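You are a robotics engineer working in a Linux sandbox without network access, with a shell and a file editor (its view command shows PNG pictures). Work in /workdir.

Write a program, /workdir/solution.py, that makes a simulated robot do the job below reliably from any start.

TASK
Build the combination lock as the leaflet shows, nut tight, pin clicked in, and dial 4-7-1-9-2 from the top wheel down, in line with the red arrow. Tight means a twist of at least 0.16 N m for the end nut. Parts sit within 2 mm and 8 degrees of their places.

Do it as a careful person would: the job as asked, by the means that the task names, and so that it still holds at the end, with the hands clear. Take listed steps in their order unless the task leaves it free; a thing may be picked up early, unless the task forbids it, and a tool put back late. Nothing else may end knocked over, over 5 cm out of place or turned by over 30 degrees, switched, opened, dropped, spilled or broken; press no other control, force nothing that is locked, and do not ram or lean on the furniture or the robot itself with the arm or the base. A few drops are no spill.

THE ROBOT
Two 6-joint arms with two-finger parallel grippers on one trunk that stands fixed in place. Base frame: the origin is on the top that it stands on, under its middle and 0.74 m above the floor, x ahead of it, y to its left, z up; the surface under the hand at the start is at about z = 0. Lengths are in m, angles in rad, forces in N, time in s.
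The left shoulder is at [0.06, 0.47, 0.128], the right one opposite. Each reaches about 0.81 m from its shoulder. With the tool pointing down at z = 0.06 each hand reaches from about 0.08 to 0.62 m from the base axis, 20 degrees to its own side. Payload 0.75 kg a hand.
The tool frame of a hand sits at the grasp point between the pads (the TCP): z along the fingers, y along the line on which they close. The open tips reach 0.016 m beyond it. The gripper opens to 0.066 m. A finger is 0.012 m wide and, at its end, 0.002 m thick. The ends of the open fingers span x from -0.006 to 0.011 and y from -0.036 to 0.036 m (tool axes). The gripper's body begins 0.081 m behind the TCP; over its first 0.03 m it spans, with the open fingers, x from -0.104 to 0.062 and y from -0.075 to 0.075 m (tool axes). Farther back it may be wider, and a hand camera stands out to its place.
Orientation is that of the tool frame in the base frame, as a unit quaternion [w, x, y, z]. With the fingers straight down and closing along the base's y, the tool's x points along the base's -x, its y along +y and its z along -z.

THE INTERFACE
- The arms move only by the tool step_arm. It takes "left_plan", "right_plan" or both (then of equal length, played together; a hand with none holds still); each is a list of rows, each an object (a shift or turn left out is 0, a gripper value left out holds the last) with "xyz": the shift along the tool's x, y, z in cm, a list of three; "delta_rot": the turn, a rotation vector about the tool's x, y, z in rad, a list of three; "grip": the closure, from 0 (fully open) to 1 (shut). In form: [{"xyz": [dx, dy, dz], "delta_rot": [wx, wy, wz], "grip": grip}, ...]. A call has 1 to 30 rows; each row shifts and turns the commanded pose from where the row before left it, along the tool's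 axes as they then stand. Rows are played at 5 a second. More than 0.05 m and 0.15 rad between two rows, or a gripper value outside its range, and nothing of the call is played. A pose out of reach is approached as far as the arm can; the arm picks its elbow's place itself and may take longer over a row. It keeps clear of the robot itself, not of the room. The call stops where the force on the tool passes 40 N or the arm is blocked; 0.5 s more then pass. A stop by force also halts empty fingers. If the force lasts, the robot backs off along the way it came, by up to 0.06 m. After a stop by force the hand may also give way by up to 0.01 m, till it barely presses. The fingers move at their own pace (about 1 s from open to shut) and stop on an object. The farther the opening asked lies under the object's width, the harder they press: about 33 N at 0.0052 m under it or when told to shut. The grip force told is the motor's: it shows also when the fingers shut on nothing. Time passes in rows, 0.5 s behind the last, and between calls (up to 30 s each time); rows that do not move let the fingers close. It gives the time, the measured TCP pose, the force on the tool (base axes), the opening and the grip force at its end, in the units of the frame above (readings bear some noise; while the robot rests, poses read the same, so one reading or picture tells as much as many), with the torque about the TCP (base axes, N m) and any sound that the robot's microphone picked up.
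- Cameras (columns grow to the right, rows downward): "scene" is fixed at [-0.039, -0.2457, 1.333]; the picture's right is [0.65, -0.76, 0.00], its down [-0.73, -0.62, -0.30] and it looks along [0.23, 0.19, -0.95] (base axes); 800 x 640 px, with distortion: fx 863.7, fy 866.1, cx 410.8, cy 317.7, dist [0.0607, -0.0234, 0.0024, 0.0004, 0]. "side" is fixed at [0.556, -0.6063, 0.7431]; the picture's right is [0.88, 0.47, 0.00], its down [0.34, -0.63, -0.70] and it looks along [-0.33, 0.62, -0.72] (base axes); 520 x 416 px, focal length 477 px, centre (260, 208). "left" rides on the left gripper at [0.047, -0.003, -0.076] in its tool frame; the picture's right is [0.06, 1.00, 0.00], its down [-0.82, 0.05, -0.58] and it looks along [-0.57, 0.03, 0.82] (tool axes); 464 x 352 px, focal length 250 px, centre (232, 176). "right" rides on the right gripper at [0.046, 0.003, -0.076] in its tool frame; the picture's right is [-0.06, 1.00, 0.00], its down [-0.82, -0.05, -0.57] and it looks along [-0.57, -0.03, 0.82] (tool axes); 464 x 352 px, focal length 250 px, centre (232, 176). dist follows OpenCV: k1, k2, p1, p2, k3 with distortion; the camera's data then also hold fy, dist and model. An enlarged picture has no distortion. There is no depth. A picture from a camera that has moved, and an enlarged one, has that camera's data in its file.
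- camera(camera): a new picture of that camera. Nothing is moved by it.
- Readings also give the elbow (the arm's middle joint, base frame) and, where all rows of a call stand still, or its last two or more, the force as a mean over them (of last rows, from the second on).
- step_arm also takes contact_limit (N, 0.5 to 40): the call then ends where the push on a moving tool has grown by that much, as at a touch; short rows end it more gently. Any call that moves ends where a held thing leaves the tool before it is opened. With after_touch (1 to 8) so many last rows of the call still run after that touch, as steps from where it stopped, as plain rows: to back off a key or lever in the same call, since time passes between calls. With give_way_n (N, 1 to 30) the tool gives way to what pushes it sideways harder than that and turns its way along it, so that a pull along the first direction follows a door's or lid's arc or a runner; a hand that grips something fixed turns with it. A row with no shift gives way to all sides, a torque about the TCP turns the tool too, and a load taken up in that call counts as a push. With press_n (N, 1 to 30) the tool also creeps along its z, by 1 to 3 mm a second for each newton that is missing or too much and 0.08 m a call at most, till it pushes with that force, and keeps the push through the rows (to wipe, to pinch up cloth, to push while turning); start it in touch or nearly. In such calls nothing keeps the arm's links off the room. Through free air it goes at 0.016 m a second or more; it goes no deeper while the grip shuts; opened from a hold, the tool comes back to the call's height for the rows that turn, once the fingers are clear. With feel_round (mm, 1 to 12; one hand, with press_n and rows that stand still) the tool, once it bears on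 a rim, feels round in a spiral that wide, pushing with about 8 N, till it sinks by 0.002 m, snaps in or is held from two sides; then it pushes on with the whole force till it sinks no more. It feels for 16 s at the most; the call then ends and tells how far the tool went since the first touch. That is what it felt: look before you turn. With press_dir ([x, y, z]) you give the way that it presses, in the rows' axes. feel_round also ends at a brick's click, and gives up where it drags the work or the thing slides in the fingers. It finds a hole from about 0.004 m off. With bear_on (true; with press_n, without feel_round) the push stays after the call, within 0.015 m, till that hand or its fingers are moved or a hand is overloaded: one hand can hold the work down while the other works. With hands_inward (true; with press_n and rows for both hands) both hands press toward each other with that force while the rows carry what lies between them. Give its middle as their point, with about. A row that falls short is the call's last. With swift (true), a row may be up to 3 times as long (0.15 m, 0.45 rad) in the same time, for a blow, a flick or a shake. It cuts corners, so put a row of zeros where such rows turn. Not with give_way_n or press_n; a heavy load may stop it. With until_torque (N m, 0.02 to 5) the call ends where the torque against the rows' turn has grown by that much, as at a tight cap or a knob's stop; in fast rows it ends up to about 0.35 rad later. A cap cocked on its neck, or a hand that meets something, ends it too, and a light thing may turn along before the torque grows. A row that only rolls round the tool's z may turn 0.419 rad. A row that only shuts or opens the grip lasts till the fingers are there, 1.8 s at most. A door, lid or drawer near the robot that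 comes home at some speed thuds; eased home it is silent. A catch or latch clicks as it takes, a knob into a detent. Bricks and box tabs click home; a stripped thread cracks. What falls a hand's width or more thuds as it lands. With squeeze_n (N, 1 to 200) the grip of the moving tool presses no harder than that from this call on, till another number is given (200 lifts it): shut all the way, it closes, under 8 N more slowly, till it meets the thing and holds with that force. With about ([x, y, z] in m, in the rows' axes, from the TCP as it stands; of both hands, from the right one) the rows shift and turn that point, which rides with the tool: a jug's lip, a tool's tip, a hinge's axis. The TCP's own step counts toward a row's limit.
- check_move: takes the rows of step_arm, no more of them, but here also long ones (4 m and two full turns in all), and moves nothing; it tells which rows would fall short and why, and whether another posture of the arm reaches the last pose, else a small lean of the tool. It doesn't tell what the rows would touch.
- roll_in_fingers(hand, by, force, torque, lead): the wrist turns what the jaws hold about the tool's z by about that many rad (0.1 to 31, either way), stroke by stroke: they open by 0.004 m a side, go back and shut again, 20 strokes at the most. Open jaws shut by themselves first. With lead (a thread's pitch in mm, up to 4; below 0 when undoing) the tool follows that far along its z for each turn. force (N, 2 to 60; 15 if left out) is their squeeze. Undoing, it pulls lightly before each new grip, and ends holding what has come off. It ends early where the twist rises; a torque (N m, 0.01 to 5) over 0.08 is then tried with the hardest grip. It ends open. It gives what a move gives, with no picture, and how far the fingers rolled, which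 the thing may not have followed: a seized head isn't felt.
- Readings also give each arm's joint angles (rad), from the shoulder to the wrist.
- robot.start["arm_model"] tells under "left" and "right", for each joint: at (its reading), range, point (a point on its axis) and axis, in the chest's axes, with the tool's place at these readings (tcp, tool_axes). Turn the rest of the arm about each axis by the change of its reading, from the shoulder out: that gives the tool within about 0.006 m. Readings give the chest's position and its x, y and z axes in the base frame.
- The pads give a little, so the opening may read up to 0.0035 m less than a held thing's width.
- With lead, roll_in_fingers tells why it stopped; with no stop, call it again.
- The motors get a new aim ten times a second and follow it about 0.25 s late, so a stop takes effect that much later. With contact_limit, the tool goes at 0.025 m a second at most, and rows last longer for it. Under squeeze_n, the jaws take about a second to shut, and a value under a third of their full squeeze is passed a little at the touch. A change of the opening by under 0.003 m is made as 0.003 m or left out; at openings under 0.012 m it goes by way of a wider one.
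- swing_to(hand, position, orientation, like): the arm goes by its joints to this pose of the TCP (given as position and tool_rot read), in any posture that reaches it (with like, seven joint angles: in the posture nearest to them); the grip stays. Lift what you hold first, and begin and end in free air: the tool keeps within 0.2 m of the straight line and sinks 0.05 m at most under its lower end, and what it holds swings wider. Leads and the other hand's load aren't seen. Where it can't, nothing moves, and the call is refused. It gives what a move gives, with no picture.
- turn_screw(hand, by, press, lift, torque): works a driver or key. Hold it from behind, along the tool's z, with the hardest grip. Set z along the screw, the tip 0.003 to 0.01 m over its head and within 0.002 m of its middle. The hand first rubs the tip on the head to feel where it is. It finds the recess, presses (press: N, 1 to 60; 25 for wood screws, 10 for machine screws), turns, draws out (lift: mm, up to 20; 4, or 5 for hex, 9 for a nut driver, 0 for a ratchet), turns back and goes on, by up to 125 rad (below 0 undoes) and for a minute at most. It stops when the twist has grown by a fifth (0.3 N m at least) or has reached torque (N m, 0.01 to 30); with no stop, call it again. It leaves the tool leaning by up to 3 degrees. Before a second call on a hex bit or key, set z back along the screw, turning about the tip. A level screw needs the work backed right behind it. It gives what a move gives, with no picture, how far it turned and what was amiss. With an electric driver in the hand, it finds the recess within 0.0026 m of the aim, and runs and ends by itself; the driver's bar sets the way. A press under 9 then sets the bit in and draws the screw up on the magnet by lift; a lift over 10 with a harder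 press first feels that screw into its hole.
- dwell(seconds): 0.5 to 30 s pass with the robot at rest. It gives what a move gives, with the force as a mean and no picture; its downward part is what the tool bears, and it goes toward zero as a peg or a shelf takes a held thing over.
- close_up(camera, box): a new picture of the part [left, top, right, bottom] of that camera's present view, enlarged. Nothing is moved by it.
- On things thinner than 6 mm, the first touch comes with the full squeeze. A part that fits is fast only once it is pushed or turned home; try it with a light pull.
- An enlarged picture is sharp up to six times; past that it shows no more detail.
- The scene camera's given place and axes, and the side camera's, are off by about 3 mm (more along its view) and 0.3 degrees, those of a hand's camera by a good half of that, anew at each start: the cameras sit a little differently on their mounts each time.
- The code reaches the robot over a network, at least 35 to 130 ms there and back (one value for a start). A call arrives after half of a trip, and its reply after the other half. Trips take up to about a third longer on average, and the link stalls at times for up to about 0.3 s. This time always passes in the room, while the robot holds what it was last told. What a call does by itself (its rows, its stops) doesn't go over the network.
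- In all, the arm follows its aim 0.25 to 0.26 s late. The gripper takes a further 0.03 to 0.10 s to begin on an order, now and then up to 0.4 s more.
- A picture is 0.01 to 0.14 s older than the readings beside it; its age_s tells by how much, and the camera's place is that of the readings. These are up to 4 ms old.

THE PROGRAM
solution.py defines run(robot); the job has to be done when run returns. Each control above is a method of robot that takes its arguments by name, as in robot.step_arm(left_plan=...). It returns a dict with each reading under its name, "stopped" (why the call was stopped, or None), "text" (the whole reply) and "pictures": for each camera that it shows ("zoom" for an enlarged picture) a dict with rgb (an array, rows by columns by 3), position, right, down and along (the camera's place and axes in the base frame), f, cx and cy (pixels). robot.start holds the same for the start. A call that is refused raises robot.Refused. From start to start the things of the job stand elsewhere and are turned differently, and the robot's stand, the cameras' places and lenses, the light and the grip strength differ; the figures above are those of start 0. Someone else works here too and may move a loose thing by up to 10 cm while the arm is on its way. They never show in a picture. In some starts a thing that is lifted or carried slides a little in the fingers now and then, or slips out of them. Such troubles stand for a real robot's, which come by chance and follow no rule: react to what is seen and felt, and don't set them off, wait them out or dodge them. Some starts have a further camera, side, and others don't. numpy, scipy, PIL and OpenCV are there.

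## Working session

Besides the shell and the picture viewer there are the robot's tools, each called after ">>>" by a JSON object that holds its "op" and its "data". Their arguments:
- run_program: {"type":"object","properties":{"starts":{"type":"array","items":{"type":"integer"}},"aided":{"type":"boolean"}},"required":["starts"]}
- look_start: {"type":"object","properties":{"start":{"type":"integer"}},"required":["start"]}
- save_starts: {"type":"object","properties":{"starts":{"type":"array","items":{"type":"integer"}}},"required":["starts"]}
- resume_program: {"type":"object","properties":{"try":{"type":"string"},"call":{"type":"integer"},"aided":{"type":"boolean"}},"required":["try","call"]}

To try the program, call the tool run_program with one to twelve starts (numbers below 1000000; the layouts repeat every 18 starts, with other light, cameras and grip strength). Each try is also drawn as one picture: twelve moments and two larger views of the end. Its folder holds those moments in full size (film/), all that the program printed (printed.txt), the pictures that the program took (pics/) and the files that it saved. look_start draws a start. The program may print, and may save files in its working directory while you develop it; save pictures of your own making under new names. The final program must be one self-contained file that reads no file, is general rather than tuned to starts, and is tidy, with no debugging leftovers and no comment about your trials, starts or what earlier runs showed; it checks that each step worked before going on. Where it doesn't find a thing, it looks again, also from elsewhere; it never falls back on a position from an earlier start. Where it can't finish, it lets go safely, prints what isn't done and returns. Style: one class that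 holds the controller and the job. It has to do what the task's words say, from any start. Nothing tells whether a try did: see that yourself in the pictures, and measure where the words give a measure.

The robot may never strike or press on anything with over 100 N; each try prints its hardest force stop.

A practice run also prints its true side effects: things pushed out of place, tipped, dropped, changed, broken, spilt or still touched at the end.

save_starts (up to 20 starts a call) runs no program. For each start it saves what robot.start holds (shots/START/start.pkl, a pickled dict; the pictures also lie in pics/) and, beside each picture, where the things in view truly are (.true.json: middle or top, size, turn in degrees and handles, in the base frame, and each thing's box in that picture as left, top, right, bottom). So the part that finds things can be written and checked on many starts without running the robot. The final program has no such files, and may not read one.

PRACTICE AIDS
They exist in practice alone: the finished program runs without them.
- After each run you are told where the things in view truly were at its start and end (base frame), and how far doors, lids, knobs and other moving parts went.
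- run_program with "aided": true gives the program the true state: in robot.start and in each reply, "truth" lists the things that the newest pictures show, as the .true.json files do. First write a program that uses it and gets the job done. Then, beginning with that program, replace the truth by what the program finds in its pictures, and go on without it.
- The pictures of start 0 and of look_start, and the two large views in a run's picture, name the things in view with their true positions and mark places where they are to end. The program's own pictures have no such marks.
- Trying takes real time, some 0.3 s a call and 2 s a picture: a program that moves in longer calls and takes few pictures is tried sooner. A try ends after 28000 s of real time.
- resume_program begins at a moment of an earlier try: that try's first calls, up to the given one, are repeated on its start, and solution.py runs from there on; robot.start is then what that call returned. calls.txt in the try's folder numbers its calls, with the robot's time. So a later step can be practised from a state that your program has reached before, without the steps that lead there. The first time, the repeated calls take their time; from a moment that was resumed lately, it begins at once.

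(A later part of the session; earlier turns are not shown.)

```bash
cd /workdir && ls runs/ | tail -12; ls runs/021_start3/ | grep -v "^d[0-9]" ; grep -n "DONE 12" runs/021_start*/log.txt; n=$(grep -n "DONE 12" runs/021_start3/log.txt | cut -d: -f1); tail -n +$n runs/021_start3/log.txt | cut -c1-220 | head -80
```

```text
020_start28
020_start29
020_start30
020_start31
020_start33
020_start35
021_start0
021_start10
021_start13
021_start3
021_start5
021_start7
calls.txt
film
film.png
leads.npy
log.txt
pics
printed.txt
solution.py
state_00_c80.pkl
state_01_c113.pkl
state_02_c148.pkl
state_03_c185.pkl
state_04_c256.pkl
state_05_c284.pkl
state_06_c335.pkl
state_07_c365.pkl
state_08_c418.pkl
state_09_c444.pkl
state_10_c470.pkl
state_11_c570.pkl
state_12_c608.pkl
survey_c025.jpg
runs/021_start0/log.txt:1312: 756.8 c710  add_part -> None DONE 12 pin real 3560
runs/021_start10/log.txt:1383: 873.9 c827  add_part -> None DONE 12 pin real 3587
runs/021_start13/log.txt:1226: 706.2 c657  add_part -> None DONE 12 pin real 3376
runs/021_start3/log.txt:1195: 691.7 c608  add_part -> None DONE 12 pin real 2659
runs/021_start5/log.txt:1188: 736.3 c651  add_part -> None DONE 12 pin real 2999
runs/021_start7/log.txt:1083: 585.5 c545  add_part -> None DONE 12 pin real 2739
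 691.7 c608  add_part -> None DONE 12 pin real 2659
 691.7 c608  dial
 691.7 c608   read_dial right
 693.5 c609    steer -> True z 159.1 miss [-2.9  1.7  0.7 -0.2  0.1 -0. ] sag [ 1  1 -5  0  5 10] F [6.3 6.  1.1] gap 50.5
 696.3 c611    travel -> True z 161.5 miss [ 0.1  0.4 -1.5 -0.2  0.3  0.4] sag [-1  5 -6  3  3  2] F [4.3 6.5 0.5] gap 50.5
 696.3 c612    sight_lock -> [321.5 -126.1 0.4] sup 0.92/97 0.93/97 d122 res [ 0.38 -0.02 -0.57  0.18 -0.56  0.01] local [-0.06  0.04  0.38 -0.07  0.12  0.  ]
 699.3 c614    travel -> True z 160.5 miss [ 0.8 -0.2 -0.5 -0.1  0.3 -0.3] sag [-2  8 -9  4  7  3] F [3.2 7.6 1.4] gap 50.5
 699.3 c615    sight_lock -> [321.5 -126.0 0.1] sup 0.89/87 0.88/87 d123 res [ 0.14 -0.04 -0.28  0.12 -0.27  0.06] local [-0.02  0.15  0.07 -0.02  0.1  -0.03]
 699.3 c615   read_dial -> [np.float64(-2.617993877991494), np.float64(-1.2915436464758 [-150.  -74. -134.  -17.  -11.] true [-150.0, -73.0, -134.0, -18.0, -12.0] sup 0.89/87 0.88/87 0.72/153 d124 [-85.0, -91.0]
 699.3 c615   turn_wheel right 0 2.6180
 701.9 c617    travel -> True z 139.6 miss [ 0.7  0.1  3.9  0.3 -0.5 -0.3] sag [  0   2 -12   1   9  10] F [-5.3 -4.5 -1.6] gap 50.5
 703.6 c618    steer -> True z 142.7 miss [ 0.8 -0.2  0.8 -0.  -0.5 -0. ] sag [  0  -1 -10   0   4   8] F [-5.6 -6.8 -2.3] gap 50.5
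 703.6 c620    roll_room -> [np.float64(-2.4999999999999996), np.float64(2.4999999999999 
 703.6 c620    surround right 45.5000 -1.3090
 705.2 c621     roll -> True -1.34 twist -1.320 torque -0.116 F [-2.  -1.8 -0.3] gap 50.5 [321.9 -124.9 142.9]
 705.2 c621     settle right [321.5 -126.1 61.0] 0.0015
 705.2 c621     settle -> True 
 705.2 c621     lower right [321.5 -126.1 61.0]
 706.4 c622      steer -> True z 135.3 miss [-2.2 -1.7 -4.4 -0.6  0.4 -0.2] sag [ 0 -1 -3  3  1  9] F [2.3 2.6 2.1] gap 50.5
 707.6 c623      steer -> True z 122.6 miss [ 0.2 -0.8  0.7 -0.2 -0.3 -0.1] sag [ 0 -3 -2  2  1  9] F [0.4 0.3 2.6] gap 50.5
 708.8 c624      steer -> True z 109.4 miss [ 0.4 -0.3  1.2 -0.  -0.3 -0.3] sag [ 0 -4 -4  0  3  9] F [-0.7  0.1  3.6] gap 50.5
 710.0 c625      steer -> True z 97.9 miss [ 0.1 -0.3 -0.4 -0.3 -0.  -0.3] sag [ 0 -3 -4  0  3  9] F [-0.4  0.7  3.9] gap 50.5
 711.2 c626      steer -> True z 85.1 miss [-0.1 -0.4  0.8 -0.2 -0.1 -0.5] sag [ 0 -3 -5 -1  6  9] F [-0.1  0.2  1.8] gap 50.5
 712.4 c627      steer -> True z 74.2 miss [ 0.  -0.2 -1.1 -0.2 -0.   0.1] sag [ 0 -2 -3  0  4  8] F [1.1 0.  2.9] gap 50.5
 713.6 c628      steer -> True z 65.8 miss [-1.8 -2.  -3.6 -0.4  0.3  0.1] sag [0 0 0 0 3 8] F [-0.1  1.2  8. ] gap 50.5
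 714.4 c629      steer -> True z 65.6 miss [-2.3 -2.2 -4.6 -0.5  0.5  0.1] sag [0 2 5 1 2 8] F [ 0.8 -0.4 11.2] gap 50.5
 714.4 c629     lower -> 0.0046 
 714.4 c629     settle right [321.5 -126.1 61.0] 0.0008 4
 715.2 c630      steer -> True z 65.8 miss [-0.5  0.4 -0.2  0.1 -0.1  0.1] sag [0 0 0 2 4 8] F [2.5 3.  3.3] gap 50.5
 715.2 c630     settle -> True 
 715.2 c630    surround -> False 
 715.2 c630   read_dial right
 717.2 c631    steer -> True z 139.4 miss [ 1.4  3.4  4.1  0.3 -0.1  0.2] sag [  0   3 -16   2  11   8] F [ 0.7  0.6 -4.3] gap 50.5
 718.8 c632    steer -> True z 141.0 miss [-1.4 -0.8 -1.6  0.1  0.  -0.3] sag [ -1   1 -10   3   7   9] F [ 4.5  6.7 -0.4] gap 50.5
 725.1 c634    travel -> True z 161.0 miss [ 0.9 -0.  -0.9 -0.4  0.   0.6] sag [ -3   3 -12   3   7  -1] F [ 1.1 -1.1  3.4] gap 50.5
 725.1 c635    sight_lock -> [321.3 -126.0 0.4] sup 0.94/97 0.94/97 d125 res [ 0.52 -0.18 -0.6   0.24 -0.48  0.02] local [-0.24  0.19  0.41 -0.09  0.12 -0.01]
 728.1 c637    travel -> True z 163.6 miss [-0.6 -0.2 -3.6 -0.2  0.2 -0.4] sag [-2  7 -6  2  1  9] F [2.6 6.4 1.1] gap 50.5
 728.1 c638    sight_lock -> [321.6 -126.1 0.2] sup 0.94/85 0.91/85 d126 res [ 0.04 -0.06 -0.39  0.13 -0.11  0.14] local [ 0.06  0.16  0.19 -0.02  0.04 -0.07]
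 728.1 c638   read_dial -> [np.float64(-2.617993877991494), np.float64(-1.2915436464758 [-150.  -74. -134.  -17.  -12.] true [-150.0, -73.0, -134.0, -18.0, -12.0] sup 0.94/85 0.91/85 0.74/154 d127 [-85.0, -91.0]
 728.1 c638   turn_wheel right 0 2.6180
 730.7 c640    travel -> True z 139.2 miss [ 0.4 -0.4  4.3  0.5 -0.4 -0. ] sag [-2 -1 -8  0  3 10] F [-5.1 -5.5 -1.7] gap 50.5
 732.3 c641    steer -> True z 142.2 miss [ 1.   0.3  1.3 -0.1 -0.  -0. ] sag [ -2  -1 -11   0   4  10] F [-5.1 -6.7 -1.4] gap 50.5
 732.3 c643    roll_room -> [np.float64(-2.4999999999999996), np.float64(2.4999999999999 
 732.3 c643    surround right 45.5000 -1.3090
 733.9 c644     roll -> True -1.33 twist -1.319 torque -0.075 F [-4.1 -3.6 -0.6] gap 50.5 [321.7 -125.3 143.1]
 733.9 c644     settle right [321.5 -126.3 61.0] 0.0015
 733.9 c644     settle -> True 
 733.9 c644     lower right [321.5 -126.3 61.0]
 735.0 c645      steer -> True z 133.0 miss [-1.  -1.5 -1.9  0.  -0.  -0.1] sag [-2 -3 -5  0  2  9] F [ 0.5 -0.1  3.3] gap 50.5
 736.4 c646      steer -> True z 120.6 miss [-1.  -1.1  0.4 -0.2  0.3 -0.1] sag [-2 -4 -5  0  4  9] F [-0.7 -0.3  2.2] gap 50.5
 737.6 c647      steer -> True z 108.9 miss [-0.9 -0.4 -0.3  0.   0.1  0.1] sag [-2 -3 -4  0  4  9] F [0.6 1.2 2.5] gap 50.5
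 738.8 c648      steer -> True z 98.1 miss [-0.5 -0.3 -1.2 -0.1  0.2  0. ] sag [-2 -3 -2  1  3  9] F [0.4 0.1 2.8] gap 50.5
 740.0 c649      steer -> True z 86.8 miss [-0.1 -0.2 -0.7  0.   0.2 -0. ] sag [-2 -3 -3  2  4  9] F [0.3 0.  3.5] gap 50.5
 741.2 c650      steer -> True z 74.3 miss [-0.1 -0.1  0.5 -0.1  0.2 -0.1] sag [-2 -2 -3  2  5  9] F [0.1 0.9 3. ] gap 50.5
 742.4 c651      steer -> True z 66.0 miss [-1.3 -1.6 -3.6 -0.4  0.5  0.1] sag [-2  0  0  2  6  9] F [0.9 0.3 7. ] gap 50.5
 743.2 c652      steer -> True z 65.7 miss [-1.8 -1.9 -4.7 -0.5  0.6  0.2] sag [-2  4  2  3  5  9] F [ 0.4  0.5 10.8] gap 50.5
 743.2 c652     lower -> 0.0047 
 743.2 c652     settle right [321.5 -126.3 61.0] 0.0008 4
 744.0 c653      steer -> True z 65.8 miss [ 0.5  0.6 -0.1  0.2 -0.1  0.5] sag [-2  0  0  1  3  9] F [1.2 0.9 1.5] gap 50.5
 744.0 c653     settle -> True 
 744.0 c653    surround -> False 
 744.0 c653   read_dial right
 746.0 c654    steer -> True z 141.0 miss [-0.1  1.9  2.5  0.3 -0.1  0.5] sag [-2  1 -9  1  7  9] F [ 0.2  0.6 -4.2] gap 50.5
 747.6 c655    steer -> True z 142.0 miss [-1.1  0.2 -1.  -0.   0.2 -0.1] sag [-2  0 -6  2  5  9] F [5.2 7.5 1.6] gap 50.5
 753.9 c657    travel -> True z 159.7 miss [ 0.3  0.4  0.4 -0.   0.   0.2] sag [-3  1 -9  2  5  5] F [0.5 0.1 2.2] gap 50.5
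 753.9 c658    sight_lock -> [321.5 -126.1 0.3] sup 0.95/96 0.92/95 d128 res [ 0.26 -0.25 -0.5   0.23 -0.45  0.07] local [-0.05  0.27  0.34 -0.11  0.15 -0.05]
 756.8 c660    travel -> True z 163.2 miss [-0.  -0.3 -3.2 -0.3  0.2 -0.1] sag [-4  5 -4  0  3  7] F [2.1 7.7 0.9] gap 50.5
 756.8 c661    sight_lock -> [321.5 -126.1 -0.1] sup 0.94/87 0.94/87 d129 res [ 0.06 -0.15  0.05  0.13 -0.13  0.15] local [-0.01  0.18 -0.11 -0.06  0.05 -0.1 ]
 756.8 c661   read_dial -> [np.float64(-2.617993877991494), np.float64(-1.2915436464758 [-150.  -74. -134.  -17.  -12.] true [-150.0, -73.0, -134.0, -18.0, -12.0] sup 0.94/87 0.94/87 0.74/154 d130 [-85.0, -91.0]
 756.8 c661   turn_wheel right 0 2.6180
 759.4 c663    travel -> True z 140.1 miss [-0.5  0.9  3.4  0.  -0.1  0.2] sag [ -1   2 -11  -1   9   8] F [-3.8 -3.9 -1.1] gap 50.5
 761.2 c664    steer -> True z 142.9 miss [ 1.   2.   0.6  0.4 -0.2 -0. ] sag [ -3   3 -14   0   4   8] F [-4.9 -7.2 -2.3] gap 50.5
 761.2 c666    roll_room -> [np.float64(-2.4999999999999996), np.float64(2.4999999999999 
 761.2 c666    surround right 45.5000 -1.3090
 762.8 c667     roll -> True -1.32 twist -1.311 torque -0.086 F [-2.8 -4.7  0.3] gap 50.5 [321.4 -127.1 142.2]
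 762.8 c667     settle right [321.5 -126.3 61.0] 0.0015
 762.8 c667     settle -> True 
 762.8 c667     lower right [321.5 -126.3 61.0]
 764.0 c668      steer -> True z 131.0 miss [-1.1 -2.  -0.8 -0.  -0.  -0.3] sag [-3 -1 -7  0  1  8] F [0.2 0.4 2.3] gap 50.5
 765.1 c669      steer -> True z 119.6 miss [-1.  -0.7 -0.7 -0.1  0.2 -0.3] sag [-3 -1 -6  0  2  8] F [-0.5  0.   2.7] gap 50.5
```

```bash
cd /workdir && grep -n "SEATED" src/*.py | head -3; sed -n '/^def find_mounted/,$p' src/30_survey.py; grep -n -B14 -A3 "empty_hands$" runs/021_start10/log.txt | cut -c1-250 | head -120
```

```text
src/30_survey.py:7:SEATED = 3.0
src/30_survey.py:173:        fit.support += 0.1 * (abs(fit.frame[2, 3] / MM - seat) < SEATED)
src/40_class.py:403:        return height is not None and abs(height - SEATS[self.count]) < SEATED
def find_mounted(view, lock, count):
    """The height (mm) at which the next part sits or hangs on the spindle, or None."""
    kind, seat, fits = STACK[count], SEATS[count], []
    around = project(view, carry(lock, circle(72, 0)[:, :3]))
    seen = in_sight(view, around)
    view.table = np.median(sample(view.tone, around[None])[0][seen | ~seen.any()], 0)
    face = {"hub": circle(13.3, 1.5), "wheel": circle(14, 8), "collar": circle(13, 8), "nut": circle(11, 10),
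            "pin": circle(3, 75)}[kind]
    for height in np.arange(seat, SPINDLE_TOP + 1, 4):
        shape = PARTS[kind].shape if kind == "pin" else threaded(PARTS[kind].shape, height)
        play = 0.7 * MM if height == seat else 2 * MM
        fit = fit_shape([view], shape, lock @ upright([0, 0, height * MM]), [play, play, 2 * MM, 0.02, 0.02, 0.3],
                        widths=(5, 4, 3, 2, 2))
        shown = unhidden(face, shape(Z_AXIS)[1], carry(invert(fit.frame), view.frame[:3, 3]))
        colours = tint(view, sample(view.tone, project(view, carry(fit.frame, face[:, :3]))[None])[0])
        fit.frame = invert(lock) @ fit.frame
        fit.support *= np.sum(has_colour(kind, *colours) & shown) > 0.7 * shown.sum()
        fit.support += 0.1 * (abs(fit.frame[2, 3] / MM - seat) < SEATED)
        fits.append(fit)
    frame = best_fit(fits, 0.6)
    return None if frame is None else frame[2, 3] / MM
17-  26.9 c029     travel -> True z 188.6 miss [ 9.   0.6 -3.1 -0.3  0.7  0.4] sag [  4   2 -15   0   2   4] F [-4.2  8.2 -2.4] gap 66.0
18-  26.9 c030     sight_lock -> [313.6 13.6 0.0] sup 0.87/242 0.87/242 d003 res [ 0.    0.    0.01  0.01 -0.02  0.04] local [-0.01  0.    0.01 -0.02  0.02 -0.01]
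19-  30.3 c032     travel -> True z 159.8 miss [ 1.4  2.8  0.8 -0.1  0.1 -0.1] sag [ 0 -4 -8  1 -1 -2] F [-4.9 10.7 -2.8] gap 66.0
20-  30.3 c033     sight_lock -> [313.6 13.7 0.1] sup 0.90/266 0.91/266 d004 res [ 0.01 -0.05 -0.09  0.03  0.01 -0.02] local [-0.    0.05  0.06 -0.03 -0.01  0.01]
21-  35.0 c035     travel -> True z 161.2 miss [-1.4  1.4 -0.6  0.3  0.3  0.4] sag [ 1 -6 -4  1  2  4] F [  6.4 -11.1   1.8] gap 66.0
22-  35.0 c036     sight_lock -> [313.5 13.7 -0.2] sup 0.81/244 0.81/244 d005 res [ 0.08  0.05  0.36  0.01 -0.02 -0.06] local [-0.07  0.02 -0.21 -0.01  0.01  0.03]
23-  38.1 c038     travel -> True z 144.7 miss [ 2.   0.5 -1.6  0.5 -0.2 -0.6] sag [ -5  -1  -8   8   5 -15] F [ 4.2 -7.5  0.3] gap 66.0
24-  38.1 c039     sight_lock -> [313.5 13.8 -0.1] sup 0.79/190 0.78/190 d006 res [ 0.11  0.    0.17 -0.27 -0.12 -0.22] local [-0.09  0.03 -0.05  0.15  0.03  0.02]
25-  41.5 c041     travel -> True z 148.3 miss [ 1.9  0.4  2.2 -0.1 -0.4  1. ] sag [ -5  -3 -11   4   6  -3] F [-7.5 10.5 -3.7] gap 66.0
26-  41.5 c042     sight_lock -> [313.8 13.7 0.1] sup 0.87/256 0.87/256 d007 res [-0.16 -0.03 -0.15  0.11 -0.11 -0.  ] local [ 0.17  0.03  0.11 -0.1   0.1   0.  ]
27-  41.5 c042    pick left hub True
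28-  45.9 c044     travel -> True z 53.4 miss [-1.9  1.7 -0.3  0.5 -0.3  0.1] sag [-2 -9 -1 -5  3  6] F [-0.8 -0.9  3.5] gap 36.0
29-  45.9 c045     sight_part -> False sup 0.00/172 d008 res [-0.16 -0.03 -0.15  0.11 -0.11 -0.  ] [397.0 254.9 0.0] yaw 27.3
30-  45.9 c045    pick -> False 
31:  45.9 c045   empty_hands
32-  45.9 c045   survey
33-  45.9 c045    park left 0.4500
34-  50.3 c047     travel -> True z 244.1 miss [ 3.9 -1.4  1.4  0.6  0.6 -0.2] sag [ 24   0 -12 -17   6  29] F [4.1 1.5 3.3] gap 36.0
--
802- 466.6 c437    pick right wheel True
803- 471.1 c439     travel -> True z 54.8 miss [-5.3 -3.3 -2.2 -0.8  1.6 -0.1] sag [  6   6  -7  14  10 -10] F [2.  4.  2.6] gap 53.7
804- 471.1 c440     sight_part -> True sup 0.95/126 0.95/126 d092 res [-1.2   0.14  0.13 -0.13 -0.05  0.11] [84.7 -321.8 0.0] yaw -0.4
805- 472.1 c441         !! step_arm {'right hand out of reach, approached as far as the arm can': "row 1 (row 1: the arm would meet the robot's body; short by 0.01 m and 0.017 rad)"}
806- 472.1 c441     steer -> False z 51.7 miss [ -2.3  -3.6 -18.2  -0.7   1.3  -0.4] sag [0 0 0 0 0 0] F [0.  1.  4.4] gap 45.8
807- 472.1 c441     settle right [84.2 -322.1 17.7] 0.0012
808- 472.9 c442      steer -> True z 50.0 miss [-0.1  0.1  1.8  0.3  0.6 -0.4] sag [0 0 0 1 2 2] F [-1.1  4.7  0. ] gap 45.8
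809- 472.9 c442     settle -> True 
810- 472.9 c442     lower right [84.2 -322.1 17.1] 0.0090
811- 473.7 c443          !! step_arm {'right hand out of reach, approached as far as the arm can': "row 1 (row 1: the arm would meet the robot's body; short by 0.009 m and 0.017 rad)"}
812- 473.7 c443      steer -> False z 50.0 miss [-0.1  0.3 -9.   0.4  0.6 -0.4] sag [0 0 0 0 0 0] F [-1.8  4.3 -0.2] gap 45.8
813- 473.7 c443     lower -> 0.0330 
814- 474.9 c444     steer -> True z 82.3 miss [ 0.1  1.7  0.7  0.3 -0.2  0.2] sag [ 0  2 -2 -2 -1  4] F [-2.7 -1.2 -4.2] gap 45.8
815- 474.9 c444    pick -> False 
816: 474.9 c444   empty_hands
817- 474.9 c444   survey
818- 474.9 c444    park left 0.4500
819- 474.9 c444    park right 0.4500
--
826- 479.4 c463    pick right wheel True
827- 490.8 c466     travel -> True z 58.0 miss [ 0.6 -5.  -5.4 -1.5  0.3  0.1] sag [-6  9 -1 -4 -8 -6] F [3.4 4.1 2. ] gap 53.7
828- 490.8 c467     sight_part -> True sup 0.90/126 0.90/127 d093 res [-1.18  0.13  0.34 -0.35  0.08  0.06] [84.8 -321.9 0.0] yaw -0.2
829- 492.3 c468         !! step_arm {'right hand out of reach, approached as far as the arm can': "row 1 (row 1: the arm would meet the robot's body; short by 0.009 m and 0.017 rad)"}
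830- 492.3 c468     steer -> False z 53.9 miss [  2.1  -4.7 -20.3  -1.2   0.4   0.2] sag [0 0 0 0 0 0] F [-1.4  1.2  4. ] gap 45.8
831- 492.3 c468     settle right [85.3 -322.3 17.7] 0.0012
832- 493.1 c469      steer -> True z 52.5 miss [ 0.7  0.2  1.4 -0.3  0.  -0.5] sag [-3  0  0  0  3  1] F [ 0.7  7.1 -0.5] gap 45.8
833- 493.1 c469     settle -> True 
834- 493.1 c469     lower right [85.3 -322.3 17.1] 0.0090
835- 493.9 c470          !! step_arm {'right hand out of reach, approached as far as the arm can': "row 1 (row 1: the arm would meet the robot's body; short by 0.005 m and 0.017 rad)"}
836- 493.9 c470      steer -> False z 51.1 miss [ 0.5  0.9 -7.6 -0.1 -0.  -0.6] sag [0 0 0 0 0 0] F [-1.8  0.7  4.8] gap 45.8
837- 493.9 c470     lower -> 0.0340 
838- 495.1 c471     steer -> True z 80.6 miss [ 2.1  4.2  3.5  0.4 -0.3  0.7] sag [-3  4 -9 -1  5 -2] F [ 0.1 -0.9 -5.2] gap 45.8
839- 495.1 c471    pick -> False 
840: 495.1 c471   empty_hands
841- 495.1 c471   survey
842- 495.1 c471    park left 0.4500
843- 495.1 c471    park right 0.4500
844- 502.8 c474     travel -> True z 238.4 miss [ 2.1  2.6  7.1 -0.5 -1.5  0.3] sag [  8  -6 -20   1   7   4] F [-4.1  3.4 -4.7] gap 45.8
845- 502.8 c491    tiles -> (namespace(rgb=array([[[ 59,  58,  61],
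846-        [ 58,  59,   scene
847- 502.8 c491   survey -> None lock [313.5 13.4 0.0] leaflet [487.3 26.6 0.0] pin[361.4 -226.5 6.0] collar[307.8 245.9 0.0] wheel[83.6 -321.6 0.0] nut[274.8 -82.7 0.0]
848- 502.8 c491   fetch wheel
849- 502.8 c491    best_grasp -> cost 0.47 right [83.6 -321.6 0.0] lean 0.17
850- 502.8 c491    pick right wheel True
851- 502.8 c492         check_move: right hand would fall short: row 16 (row 16: the arm would meet the robot's body; short by 0.006 m and 0.017 rad; no clear posture reaches the last pose from here; it does with the tool turned by [-0.
852- 502.8 c493         check_move: right hand would fall short: row 20 (row 20: the arm would meet the robot's body; short by 0.009 m and 0.0 rad; no clear posture reaches the last pose from here; it does with the tool turned by [-0.26
853- 502.8 c494         check_move: right hand would fall short: row 25 (row 25: the arm would meet the robot's body; short by 0.008 m and 0.0 rad; no clear posture reaches the last pose from here; it does with the tool turned by [-0.26
854- 502.8 c495         check_move: right hand would fall short: row 25 (row 25: the arm would meet the robot's body; short by 0.008 m and 0.0 rad; no clear posture reaches the last pose from here; it does with the tool turned by [-0.26
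855- 502.8 c496         check_move: right hand would fall short: row 25 (row 25: the arm would meet the robot's body; short by 0.008 m and 0.0 rad; no clear posture reaches the last pose from here; it does with the tool turned by [-0.26
856- 502.8 c496     travel -> False z 238.4 miss [-154.2  239.  -185.5   -1.5  -11.4   36. ] sag [  8  -6 -20   1   7   4] F [-4.1  3.4 -4.7] gap 45.8
857- 502.8 c496    pick -> False 
858: 502.8 c496   empty_hands
859- 502.8 c496   survey
860- 502.8 c496    park left 0.4500
861- 502.8 c496    park right 0.4500
--
867- 502.8 c513    pick right wheel True
868- 519.6 c516     travel -> True z 59.5 miss [-0.2 -7.  -6.8 -1.4  0.6 -0.2] sag [-4  6 -5  0  3 -7] F [1.5 0.  4.4] gap 53.7
869- 519.6 c517     sight_part -> True sup 0.90/125 0.90/125 d094 res [-0.74 -0.04  0.4  -0.07 -0.09  0.03] [84.4 -321.6 0.0] yaw -0.1
870- 520.9 c518         !! step_arm {'right hand out of reach, approached as far as the arm can': "row 2 (row 2: the arm would meet the robot's body; short by 0.01 m and 0.017 rad)"}
871- 520.9 c518     steer -> False z 42.1 miss [ 1.4 -1.4 -8.5  0.4 -0.3 -0.5] sag [0 0 0 0 0 0] F [0.7 0.  3.6] gap 45.8
872- 520.9 c518     settle right [85.0 -321.9 17.7] 0.0012
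873- 521.8 c519      steer -> True z 41.1 miss [ 0.   0.4  1.  -0.2  0.   0.1] sag [ 2  1 -3 -1  3  0] F [1.3 5.8 0.2] gap 45.8
874- 521.8 c519     settle -> True 
875- 521.8 c519     lower right [85.0 -321.9 17.1] 0.0090
876- 522.6 c520          !! step_arm {'right hand out of reach, approached as far as the arm can': "row 1 (row 1: the arm would meet the robot's body; short by 0.007 m and 0.017 rad)"}
877- 522.6 c520      steer -> False z 41.1 miss [ 0.3  1.1 -9.  -0.2  0.   0.3] sag [0 0 0 0 0 0] F [1.1 6.8 0.7] gap 45.8
878- 522.6 c520     lower -> 0.0241 
879- 523.9 c521     steer -> True z 73.0 miss [0.3 2.8 1.2 0.2 0.4 0.9] sag [  2   8  -9   3   3 -12] F [ 1.4 -1.  -4.8] gap 45.8
880- 523.9 c521    pick -> False 
881: 523.9 c521   empty_hands
882- 523.9 c521   survey
883- 523.9 c521    park left 0.4500
884- 523.9 c521    park right 0.4500
--
891- 532.1 c541    pick right wheel True
892- 540.5 c543     travel -> True z 56.3 miss [ 3.5 -3.4 -3.6 -1.4  0.2  0.1] sag [ -5  -7  -7   1  -2 -15] F [0.9 0.7 3.5] gap 53.7
893- 540.5 c544     sight_part -> True sup 0.88/126 0.88/126 d095 res [-0.93  0.04  0.32  0.11  0.43  0.01] [84.4 -321.7 0.0] yaw -0.0
894- 542.0 c545         !! step_arm {'right hand out of reach, approached as far as the arm can': "row 1 (row 1: the arm would meet the robot's body; short by 0.01 m and 0.017 rad)"}
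895- 542.0 c545     steer -> False z 54.9 miss [  4.6  -3.6 -21.3  -1.3   0.2  -0.4] sag [0 0 0 0 0 0] F [-0.2  0.2  3.8] gap 45.8
896- 542.0 c545     settle right [83.7 -321.6 17.7] 0.0012
897- 542.9 c546      steer -> True z 54.1 miss [-0.   0.1  0.9 -0.4 -0.2  0.2] sag [ 2  0  0 -2  2  2] F [-2.1  3.   0.6] gap 45.8
898- 542.9 c546     settle -> True 
899- 542.9 c546     lower right [83.7 -321.6 17.1] 0.0090
900- 543.7 c547          !! step_arm {'right hand out of reach, approached as far as the arm can': "row 1 (row 1: the arm would meet the robot's body; short by 0.005 m and 0.017 rad)"}
901- 543.7 c547      steer -> False z 52.9 miss [-1.2  1.6 -7.8  0.1  0.1  0.1] sag [0 0 0 0 0 0] F [0.  0.1 3.1] gap 45.8
902- 543.7 c547     lower -> 0.0359 
903- 544.9 c548     steer -> True z 82.8 miss [0.9 4.7 3.1 0.6 0.  0.2] sag [ 0  1 -6 -2  1 -4] F [ 0.5 -0.5 -5.9] gap 45.8
904- 544.9 c548    pick -> False 
905: 544.9 c548   empty_hands
906- 544.9 c548   survey
907- 544.9 c548    park left 0.4500
908- 544.9 c548    park right 0.4500
--
2005-1426.8 c1312      steer -> True z 132.8 miss [-0.8  1.4  1.2  0.1 -0.1 -0. ] sag [  1 -26  25   4 -20  -2] F [  7.3 -13.5   1.4] gap 49.5
2006-1428.1 c1313      steer -> True z 120.9 miss [-0.3  1.1 -0.1  0.3 -0.   0. ] sag [  1 -27  28   4 -20  -2] F [  6.9 -14.1   1.3] gap 49.5
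2007-1429.3 c1314      steer -> True z 107.8 miss [ 0.8 -0.5  1.1  0.1 -0.2  0.1] sag [  1 -25  23   3 -16  -2] F [ 2.4 -3.5  2.2] gap 49.5
2008-1430.5 c1315      steer -> True z 96.7 miss [-0.3  0.4 -0.9 -0.  -0.1  0.1] sag [  1 -27  26   3 -19  -2] F [-2.8  3.6  0.7] gap 49.5
2009-1431.7 c1316      steer -> True z 87.2 miss [-0.1 -0.2 -2.5  0.1  0.1  0.1] sag [  1 -24  27   3 -22  -2] F [ 0.1 -2.   3.1] gap 49.5
2010-1433.0 c1317      steer -> True z 75.3 miss [ 0.3 -0.4 -0.1  0.1 -0.1  0.1] sag [  1 -23  24   3 -20  -2] F [ 0.6 -1.3  3.5] gap 49.5
2011-1434.2 c1318      steer -> True z 65.2 miss [ 0.   0.2 -1.9  0.3 -0.1  0.1] sag [  1 -21  24   3 -19  -2] F [ 1.8 -2.4  5.5] gap 49.5
```

```bash
cd /workdir && sed -n 909,935p runs/021_start10/log.txt | cut -c1-200; echo ......; grep -n "best_grasp\|check_move\|!! \|pick \|empty_hands\|DONE" runs/021_start5/log.txt | sed -n '/DONE 10/,/DONE 11/p' | cut -c1-330
```

```text
 549.4 c550     travel -> True z 240.8 miss [ 1.7 -0.8  4.7 -0.7 -1.3 -0.4] sag [ -1  -7 -12  -2  -5   2] F [-4.3  2.2 -5. ] gap 45.8
 549.4 c567    tiles -> (namespace(rgb=array([[[ 63,  62,  64],
        [ 62,  62,   scene
 549.4 c567   survey -> None lock [313.5 13.4 0.0] leaflet [487.3 26.6 0.0] pin[361.4 -226.5 6.0] collar[307.8 245.9 0.0] wheel[83.5 -321.6 0.0] nut[274.8 -82.7 0.0]
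 549.4 c567   fetch wheel
 549.4 c567    best_grasp -> cost 0.59 right [83.5 -321.6 0.0] lean 0.17
 549.4 c567    pick right wheel True
 562.3 c570     travel -> True z 53.9 miss [-2.9 -3.5 -1.2 -0.4  0.1  0.2] sag [  6 -13  -3  -3  -2   6] F [1.6 1.2 3.5] gap 53.7
 562.3 c571     sight_part -> True sup 0.86/126 0.87/125 d096 res [-0.55  0.16  0.17 -0.33  0.39  0.03] [84.1 -321.8 0.0] yaw -0.0
 563.5 c572     steer -> True z 36.0 miss [ 0.7 -1.7 -2.4 -0.4  0.3 -0.1] sag [  1 -10  -1   0  -4   0] F [1.  0.5 3.7] gap 45.8
 563.5 c572     settle right [84.7 -321.8 17.7] 0.0012
 564.4 c573      steer -> True z 36.6 miss [-0.1  0.2 -0.6 -0.2  0.2 -0. ] sag [  2 -10  -1  -2  -6   0] F [ 0.3  4.5 -3.6] gap 45.8
 564.4 c573     settle -> True 
 564.4 c573     lower right [84.7 -321.8 17.1] 0.0090
 565.6 c574      steer -> True z 29.3 miss [ 0.3 -1.  -1.7 -0.1  0.3  0.1] sag [ 1 -6  1  1 -8 -5] F [0.2 1.2 3.9] gap 45.8
 566.8 c575      steer -> True z 21.5 miss [ 0.9  0.4 -1.2  0.   0.2 -0.2] sag [ -3  -2   1   2 -11 -11] F [0.  1.4 3.6] gap 45.8
 567.8 c576      steer -> True z 17.0 miss [ 0.2 -0.5  0.1 -0.2 -0.2 -0.2] sag [ -3  -4   2   0 -10  -5] F [-2.2  0.4  6.5] gap 45.5
 567.8 c576     lower -> -0.0001 
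 569.1 c577     grip -> None gap 32.5 z 17.0
 570.5 c578     steer -> True z 55.4 miss [ 0.1  1.3 -0.4 -0.5  0.3  0.1] sag [ -3   4  -2   1 -10  -5] F [-0.1 -0.1 -5. ] gap 32.5
 570.5 c579     sight_held -> True sup 0.96/101 d097 held [ 1.97  0.02 16.34] gap 32.5 axis [-10.   0.] yaw -0.5
 570.5 c579    pick -> True 
 570.5 c579   fetch -> right 
 570.5 c579   mount right
 570.5 c579    thread_on right
 570.5 c579     enter right 7
 576.7 c581      travel -> True z 129.5 miss [ 0.   1.  14.   1.3 -0.8  0.1] sag [ -2 -15  -4   0 -10  -6] F [ -8.1 -13.4  -4. ] gap 32.5
......
873: 518.7 c454  add_part -> None DONE 10 collar real 1242
876: 518.7 c454    best_grasp -> cost 0.02 left [-83.0 77.3 0.0] lean 0.00
877: 518.7 c454    pick left nut True
878: 518.7 c455         check_move: left hand would fall short: row 23, 24 (row 23: the arm would meet the robot's body; short by 0.008 m and 0.0 rad; no clear posture reaches the last pose from here; it does with the tool turned by [0.
880: 518.7 c455    pick -> False 
881: 518.7 c455   empty_hands
890: 524.9 c474    best_grasp -> cost 0.04 left [-83.0 77.3 0.0] lean 0.00
891: 524.9 c474    pick left nut True
892: 524.9 c475         check_move: left hand would fall short: row 20, 21 (row 20: the arm would meet the robot's body; short by 0.038 m and 0.0 rad; another posture of the arm reaches the last pose)
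894: 524.9 c475    pick -> False 
895: 524.9 c475   empty_hands
903: 524.9 c492    best_grasp -> cost 0.04 left [-83.0 77.3 0.0] lean 0.00
904: 524.9 c492    pick left nut True
905: 524.9 c493         check_move: left hand would fall short: row 14, 15, 16 (row 14: the arm would meet the robot's body; short by 0.034 m and 0.0 rad; no clear posture reaches the last pose from here; it does with the tool turned by
907: 524.9 c493    pick -> False 
908: 524.9 c493   empty_hands
916: 524.9 c510    best_grasp -> cost 0.13 left [-83.0 77.3 0.0] lean 0.00
917: 524.9 c510    pick left nut True
930: 552.8 c520    pick -> True 
1069: 666.1 c583          !! step_arm {'stopped': 'stopped in row 3 (left hand): the torque grew by the amount asked; the commanded pose is now the measured one', 'stopped in row 3 (left hand)': 'the torque grew by the amount asked; the commanded pose is now the measured one'}
1105: 678.8 c599  add_part -> None DONE 11 nut real 2477
```

View /workdir/runs/021_start10/survey_c025.jpg

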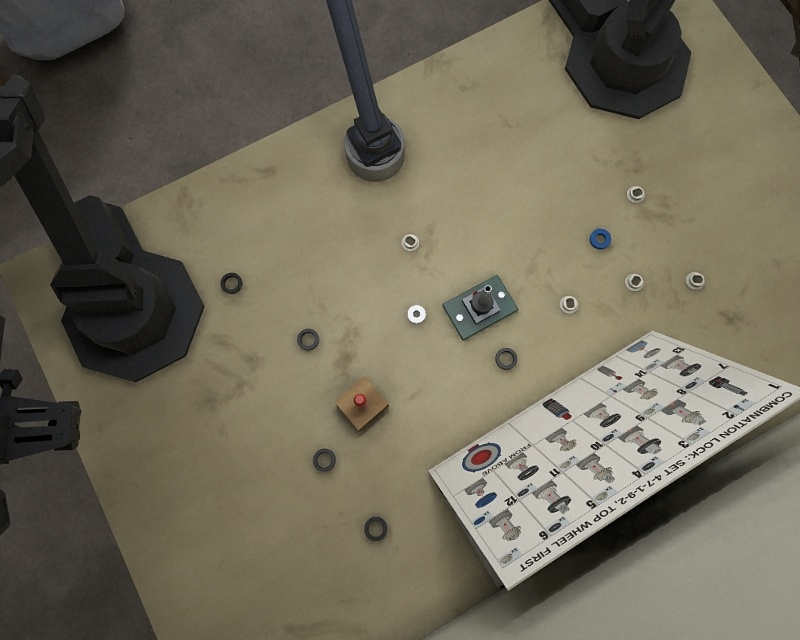

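```bash
cd /workdir && for s in 0 3 5 7 10 13; do echo "== $s"; awk '/ tighten (left|right)/{f=1} f&&/roll ->|grip ->/{ if ($0 ~ /grip/) printf("| G%s ", $(NF-2)); else {for(i=1;i<=NF;i++) if($i=="twist") printf("%s:%s ", $(i+1), $(i+3))} } /tighten ->/{f=0; print $NF}' runs/021_start$s/log.txt; done
```

```text
== 0
-0.504:-0.520 -0.479:0.119 -0.432:0.121 -0.396:0.150 -0.358:0.092 -0.318:0.131 -0.279:0.130 -0.238:0.081 | G28.5 -0.202:0.140 -0.163:0.139 -0.135:0.218 -0.091:-0.002 | G42.6 False
-0.518:0.079 -0.469:0.120 -0.431:0.121 -0.385:0.090 -0.348:0.078 -0.314:0.108 -0.271:0.080 -0.230:0.101 | G32.5 -0.197:0.088 -0.159:0.082 -0.127:0.118 -0.090:0.089 -0.056:0.162 -0.020:0.100 0.015:0.139 0.053:0.118 0.088:0.132 0.120:0.088 0.155:0.131 0.189:0.109 0.221:0.108 0.257:0.148 0.297:0.138 0.327:0.119 0.368:0.099 0.399:0.139 0.434:0.118 0.471:0.109 0.506:0.122 | G42.6 False
-0.514:0.119 -0.462:0.091 -0.421:0.150 -0.382:0.116 -0.341:0.092 -0.302:0.058 -0.260:0.123 -0.222:0.147 | G28.3 -0.189:0.178 -0.159:0.462 -0.134:0.447 | G42.4 True
== 3
-0.510:-0.084 -0.488:0.095 -0.449:0.113 -0.402:0.066 -0.366:0.124 -0.323:0.064 -0.293:0.138 -0.245:0.086 | G28.1 -0.218:0.193 -0.190:0.354 -0.153:0.371 | G42.2 True
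== 5
-0.513:0.093 -0.459:0.092 -0.425:0.074 -0.382:0.103 -0.340:0.067 -0.299:0.068 -0.265:0.107 -0.224:0.107 | G28.4 -0.189:0.113 -0.159:0.316 -0.126:0.415 | G42.2 True
== 7
-0.507:-0.096 -0.478:0.045 -0.440:0.086 -0.401:0.108 -0.362:0.116 -0.317:0.054 -0.281:0.070 -0.241:0.065 | G28.8 -0.212:0.232 -0.183:0.363 -0.145:0.367 | G41.8 True
== 10
-0.505:-0.063 -0.470:0.093 -0.432:0.078 -0.392:0.063 -0.352:0.091 -0.312:0.085 -0.267:0.062 -0.235:0.084 | G0.0 -0.200:0.073 -0.162:0.096 -0.126:0.086 -0.092:0.055 -0.052:0.116 -0.019:0.107 0.016:0.098 0.051:0.065 0.085:0.097 0.119:0.096 0.157:0.076 0.189:0.077 0.228:0.103 0.263:0.065 0.296:0.093 0.331:0.074 0.366:0.123 0.399:0.053 0.438:0.108 0.475:0.116 0.505:0.103 | G42.0 False
-0.503:0.082 -0.459:0.071 -0.416:0.108 -0.378:0.081 -0.335:0.079 -0.294:0.077 -0.256:0.057 -0.213:0.059 | G28.9 -0.185:0.124 -0.153:0.262 -0.118:0.244 -0.082:0.186 -0.042:0.106 -0.011:0.283 0.024:0.339 0.056:0.374 | G42.4 True
== 13
-0.503:-0.104 -0.478:0.087 -0.435:0.061 -0.397:0.076 -0.360:0.074 -0.313:0.092 -0.277:0.065 -0.237:0.077 | G28.9 -0.211:0.348 -0.182:0.382 | G41.8 True
```

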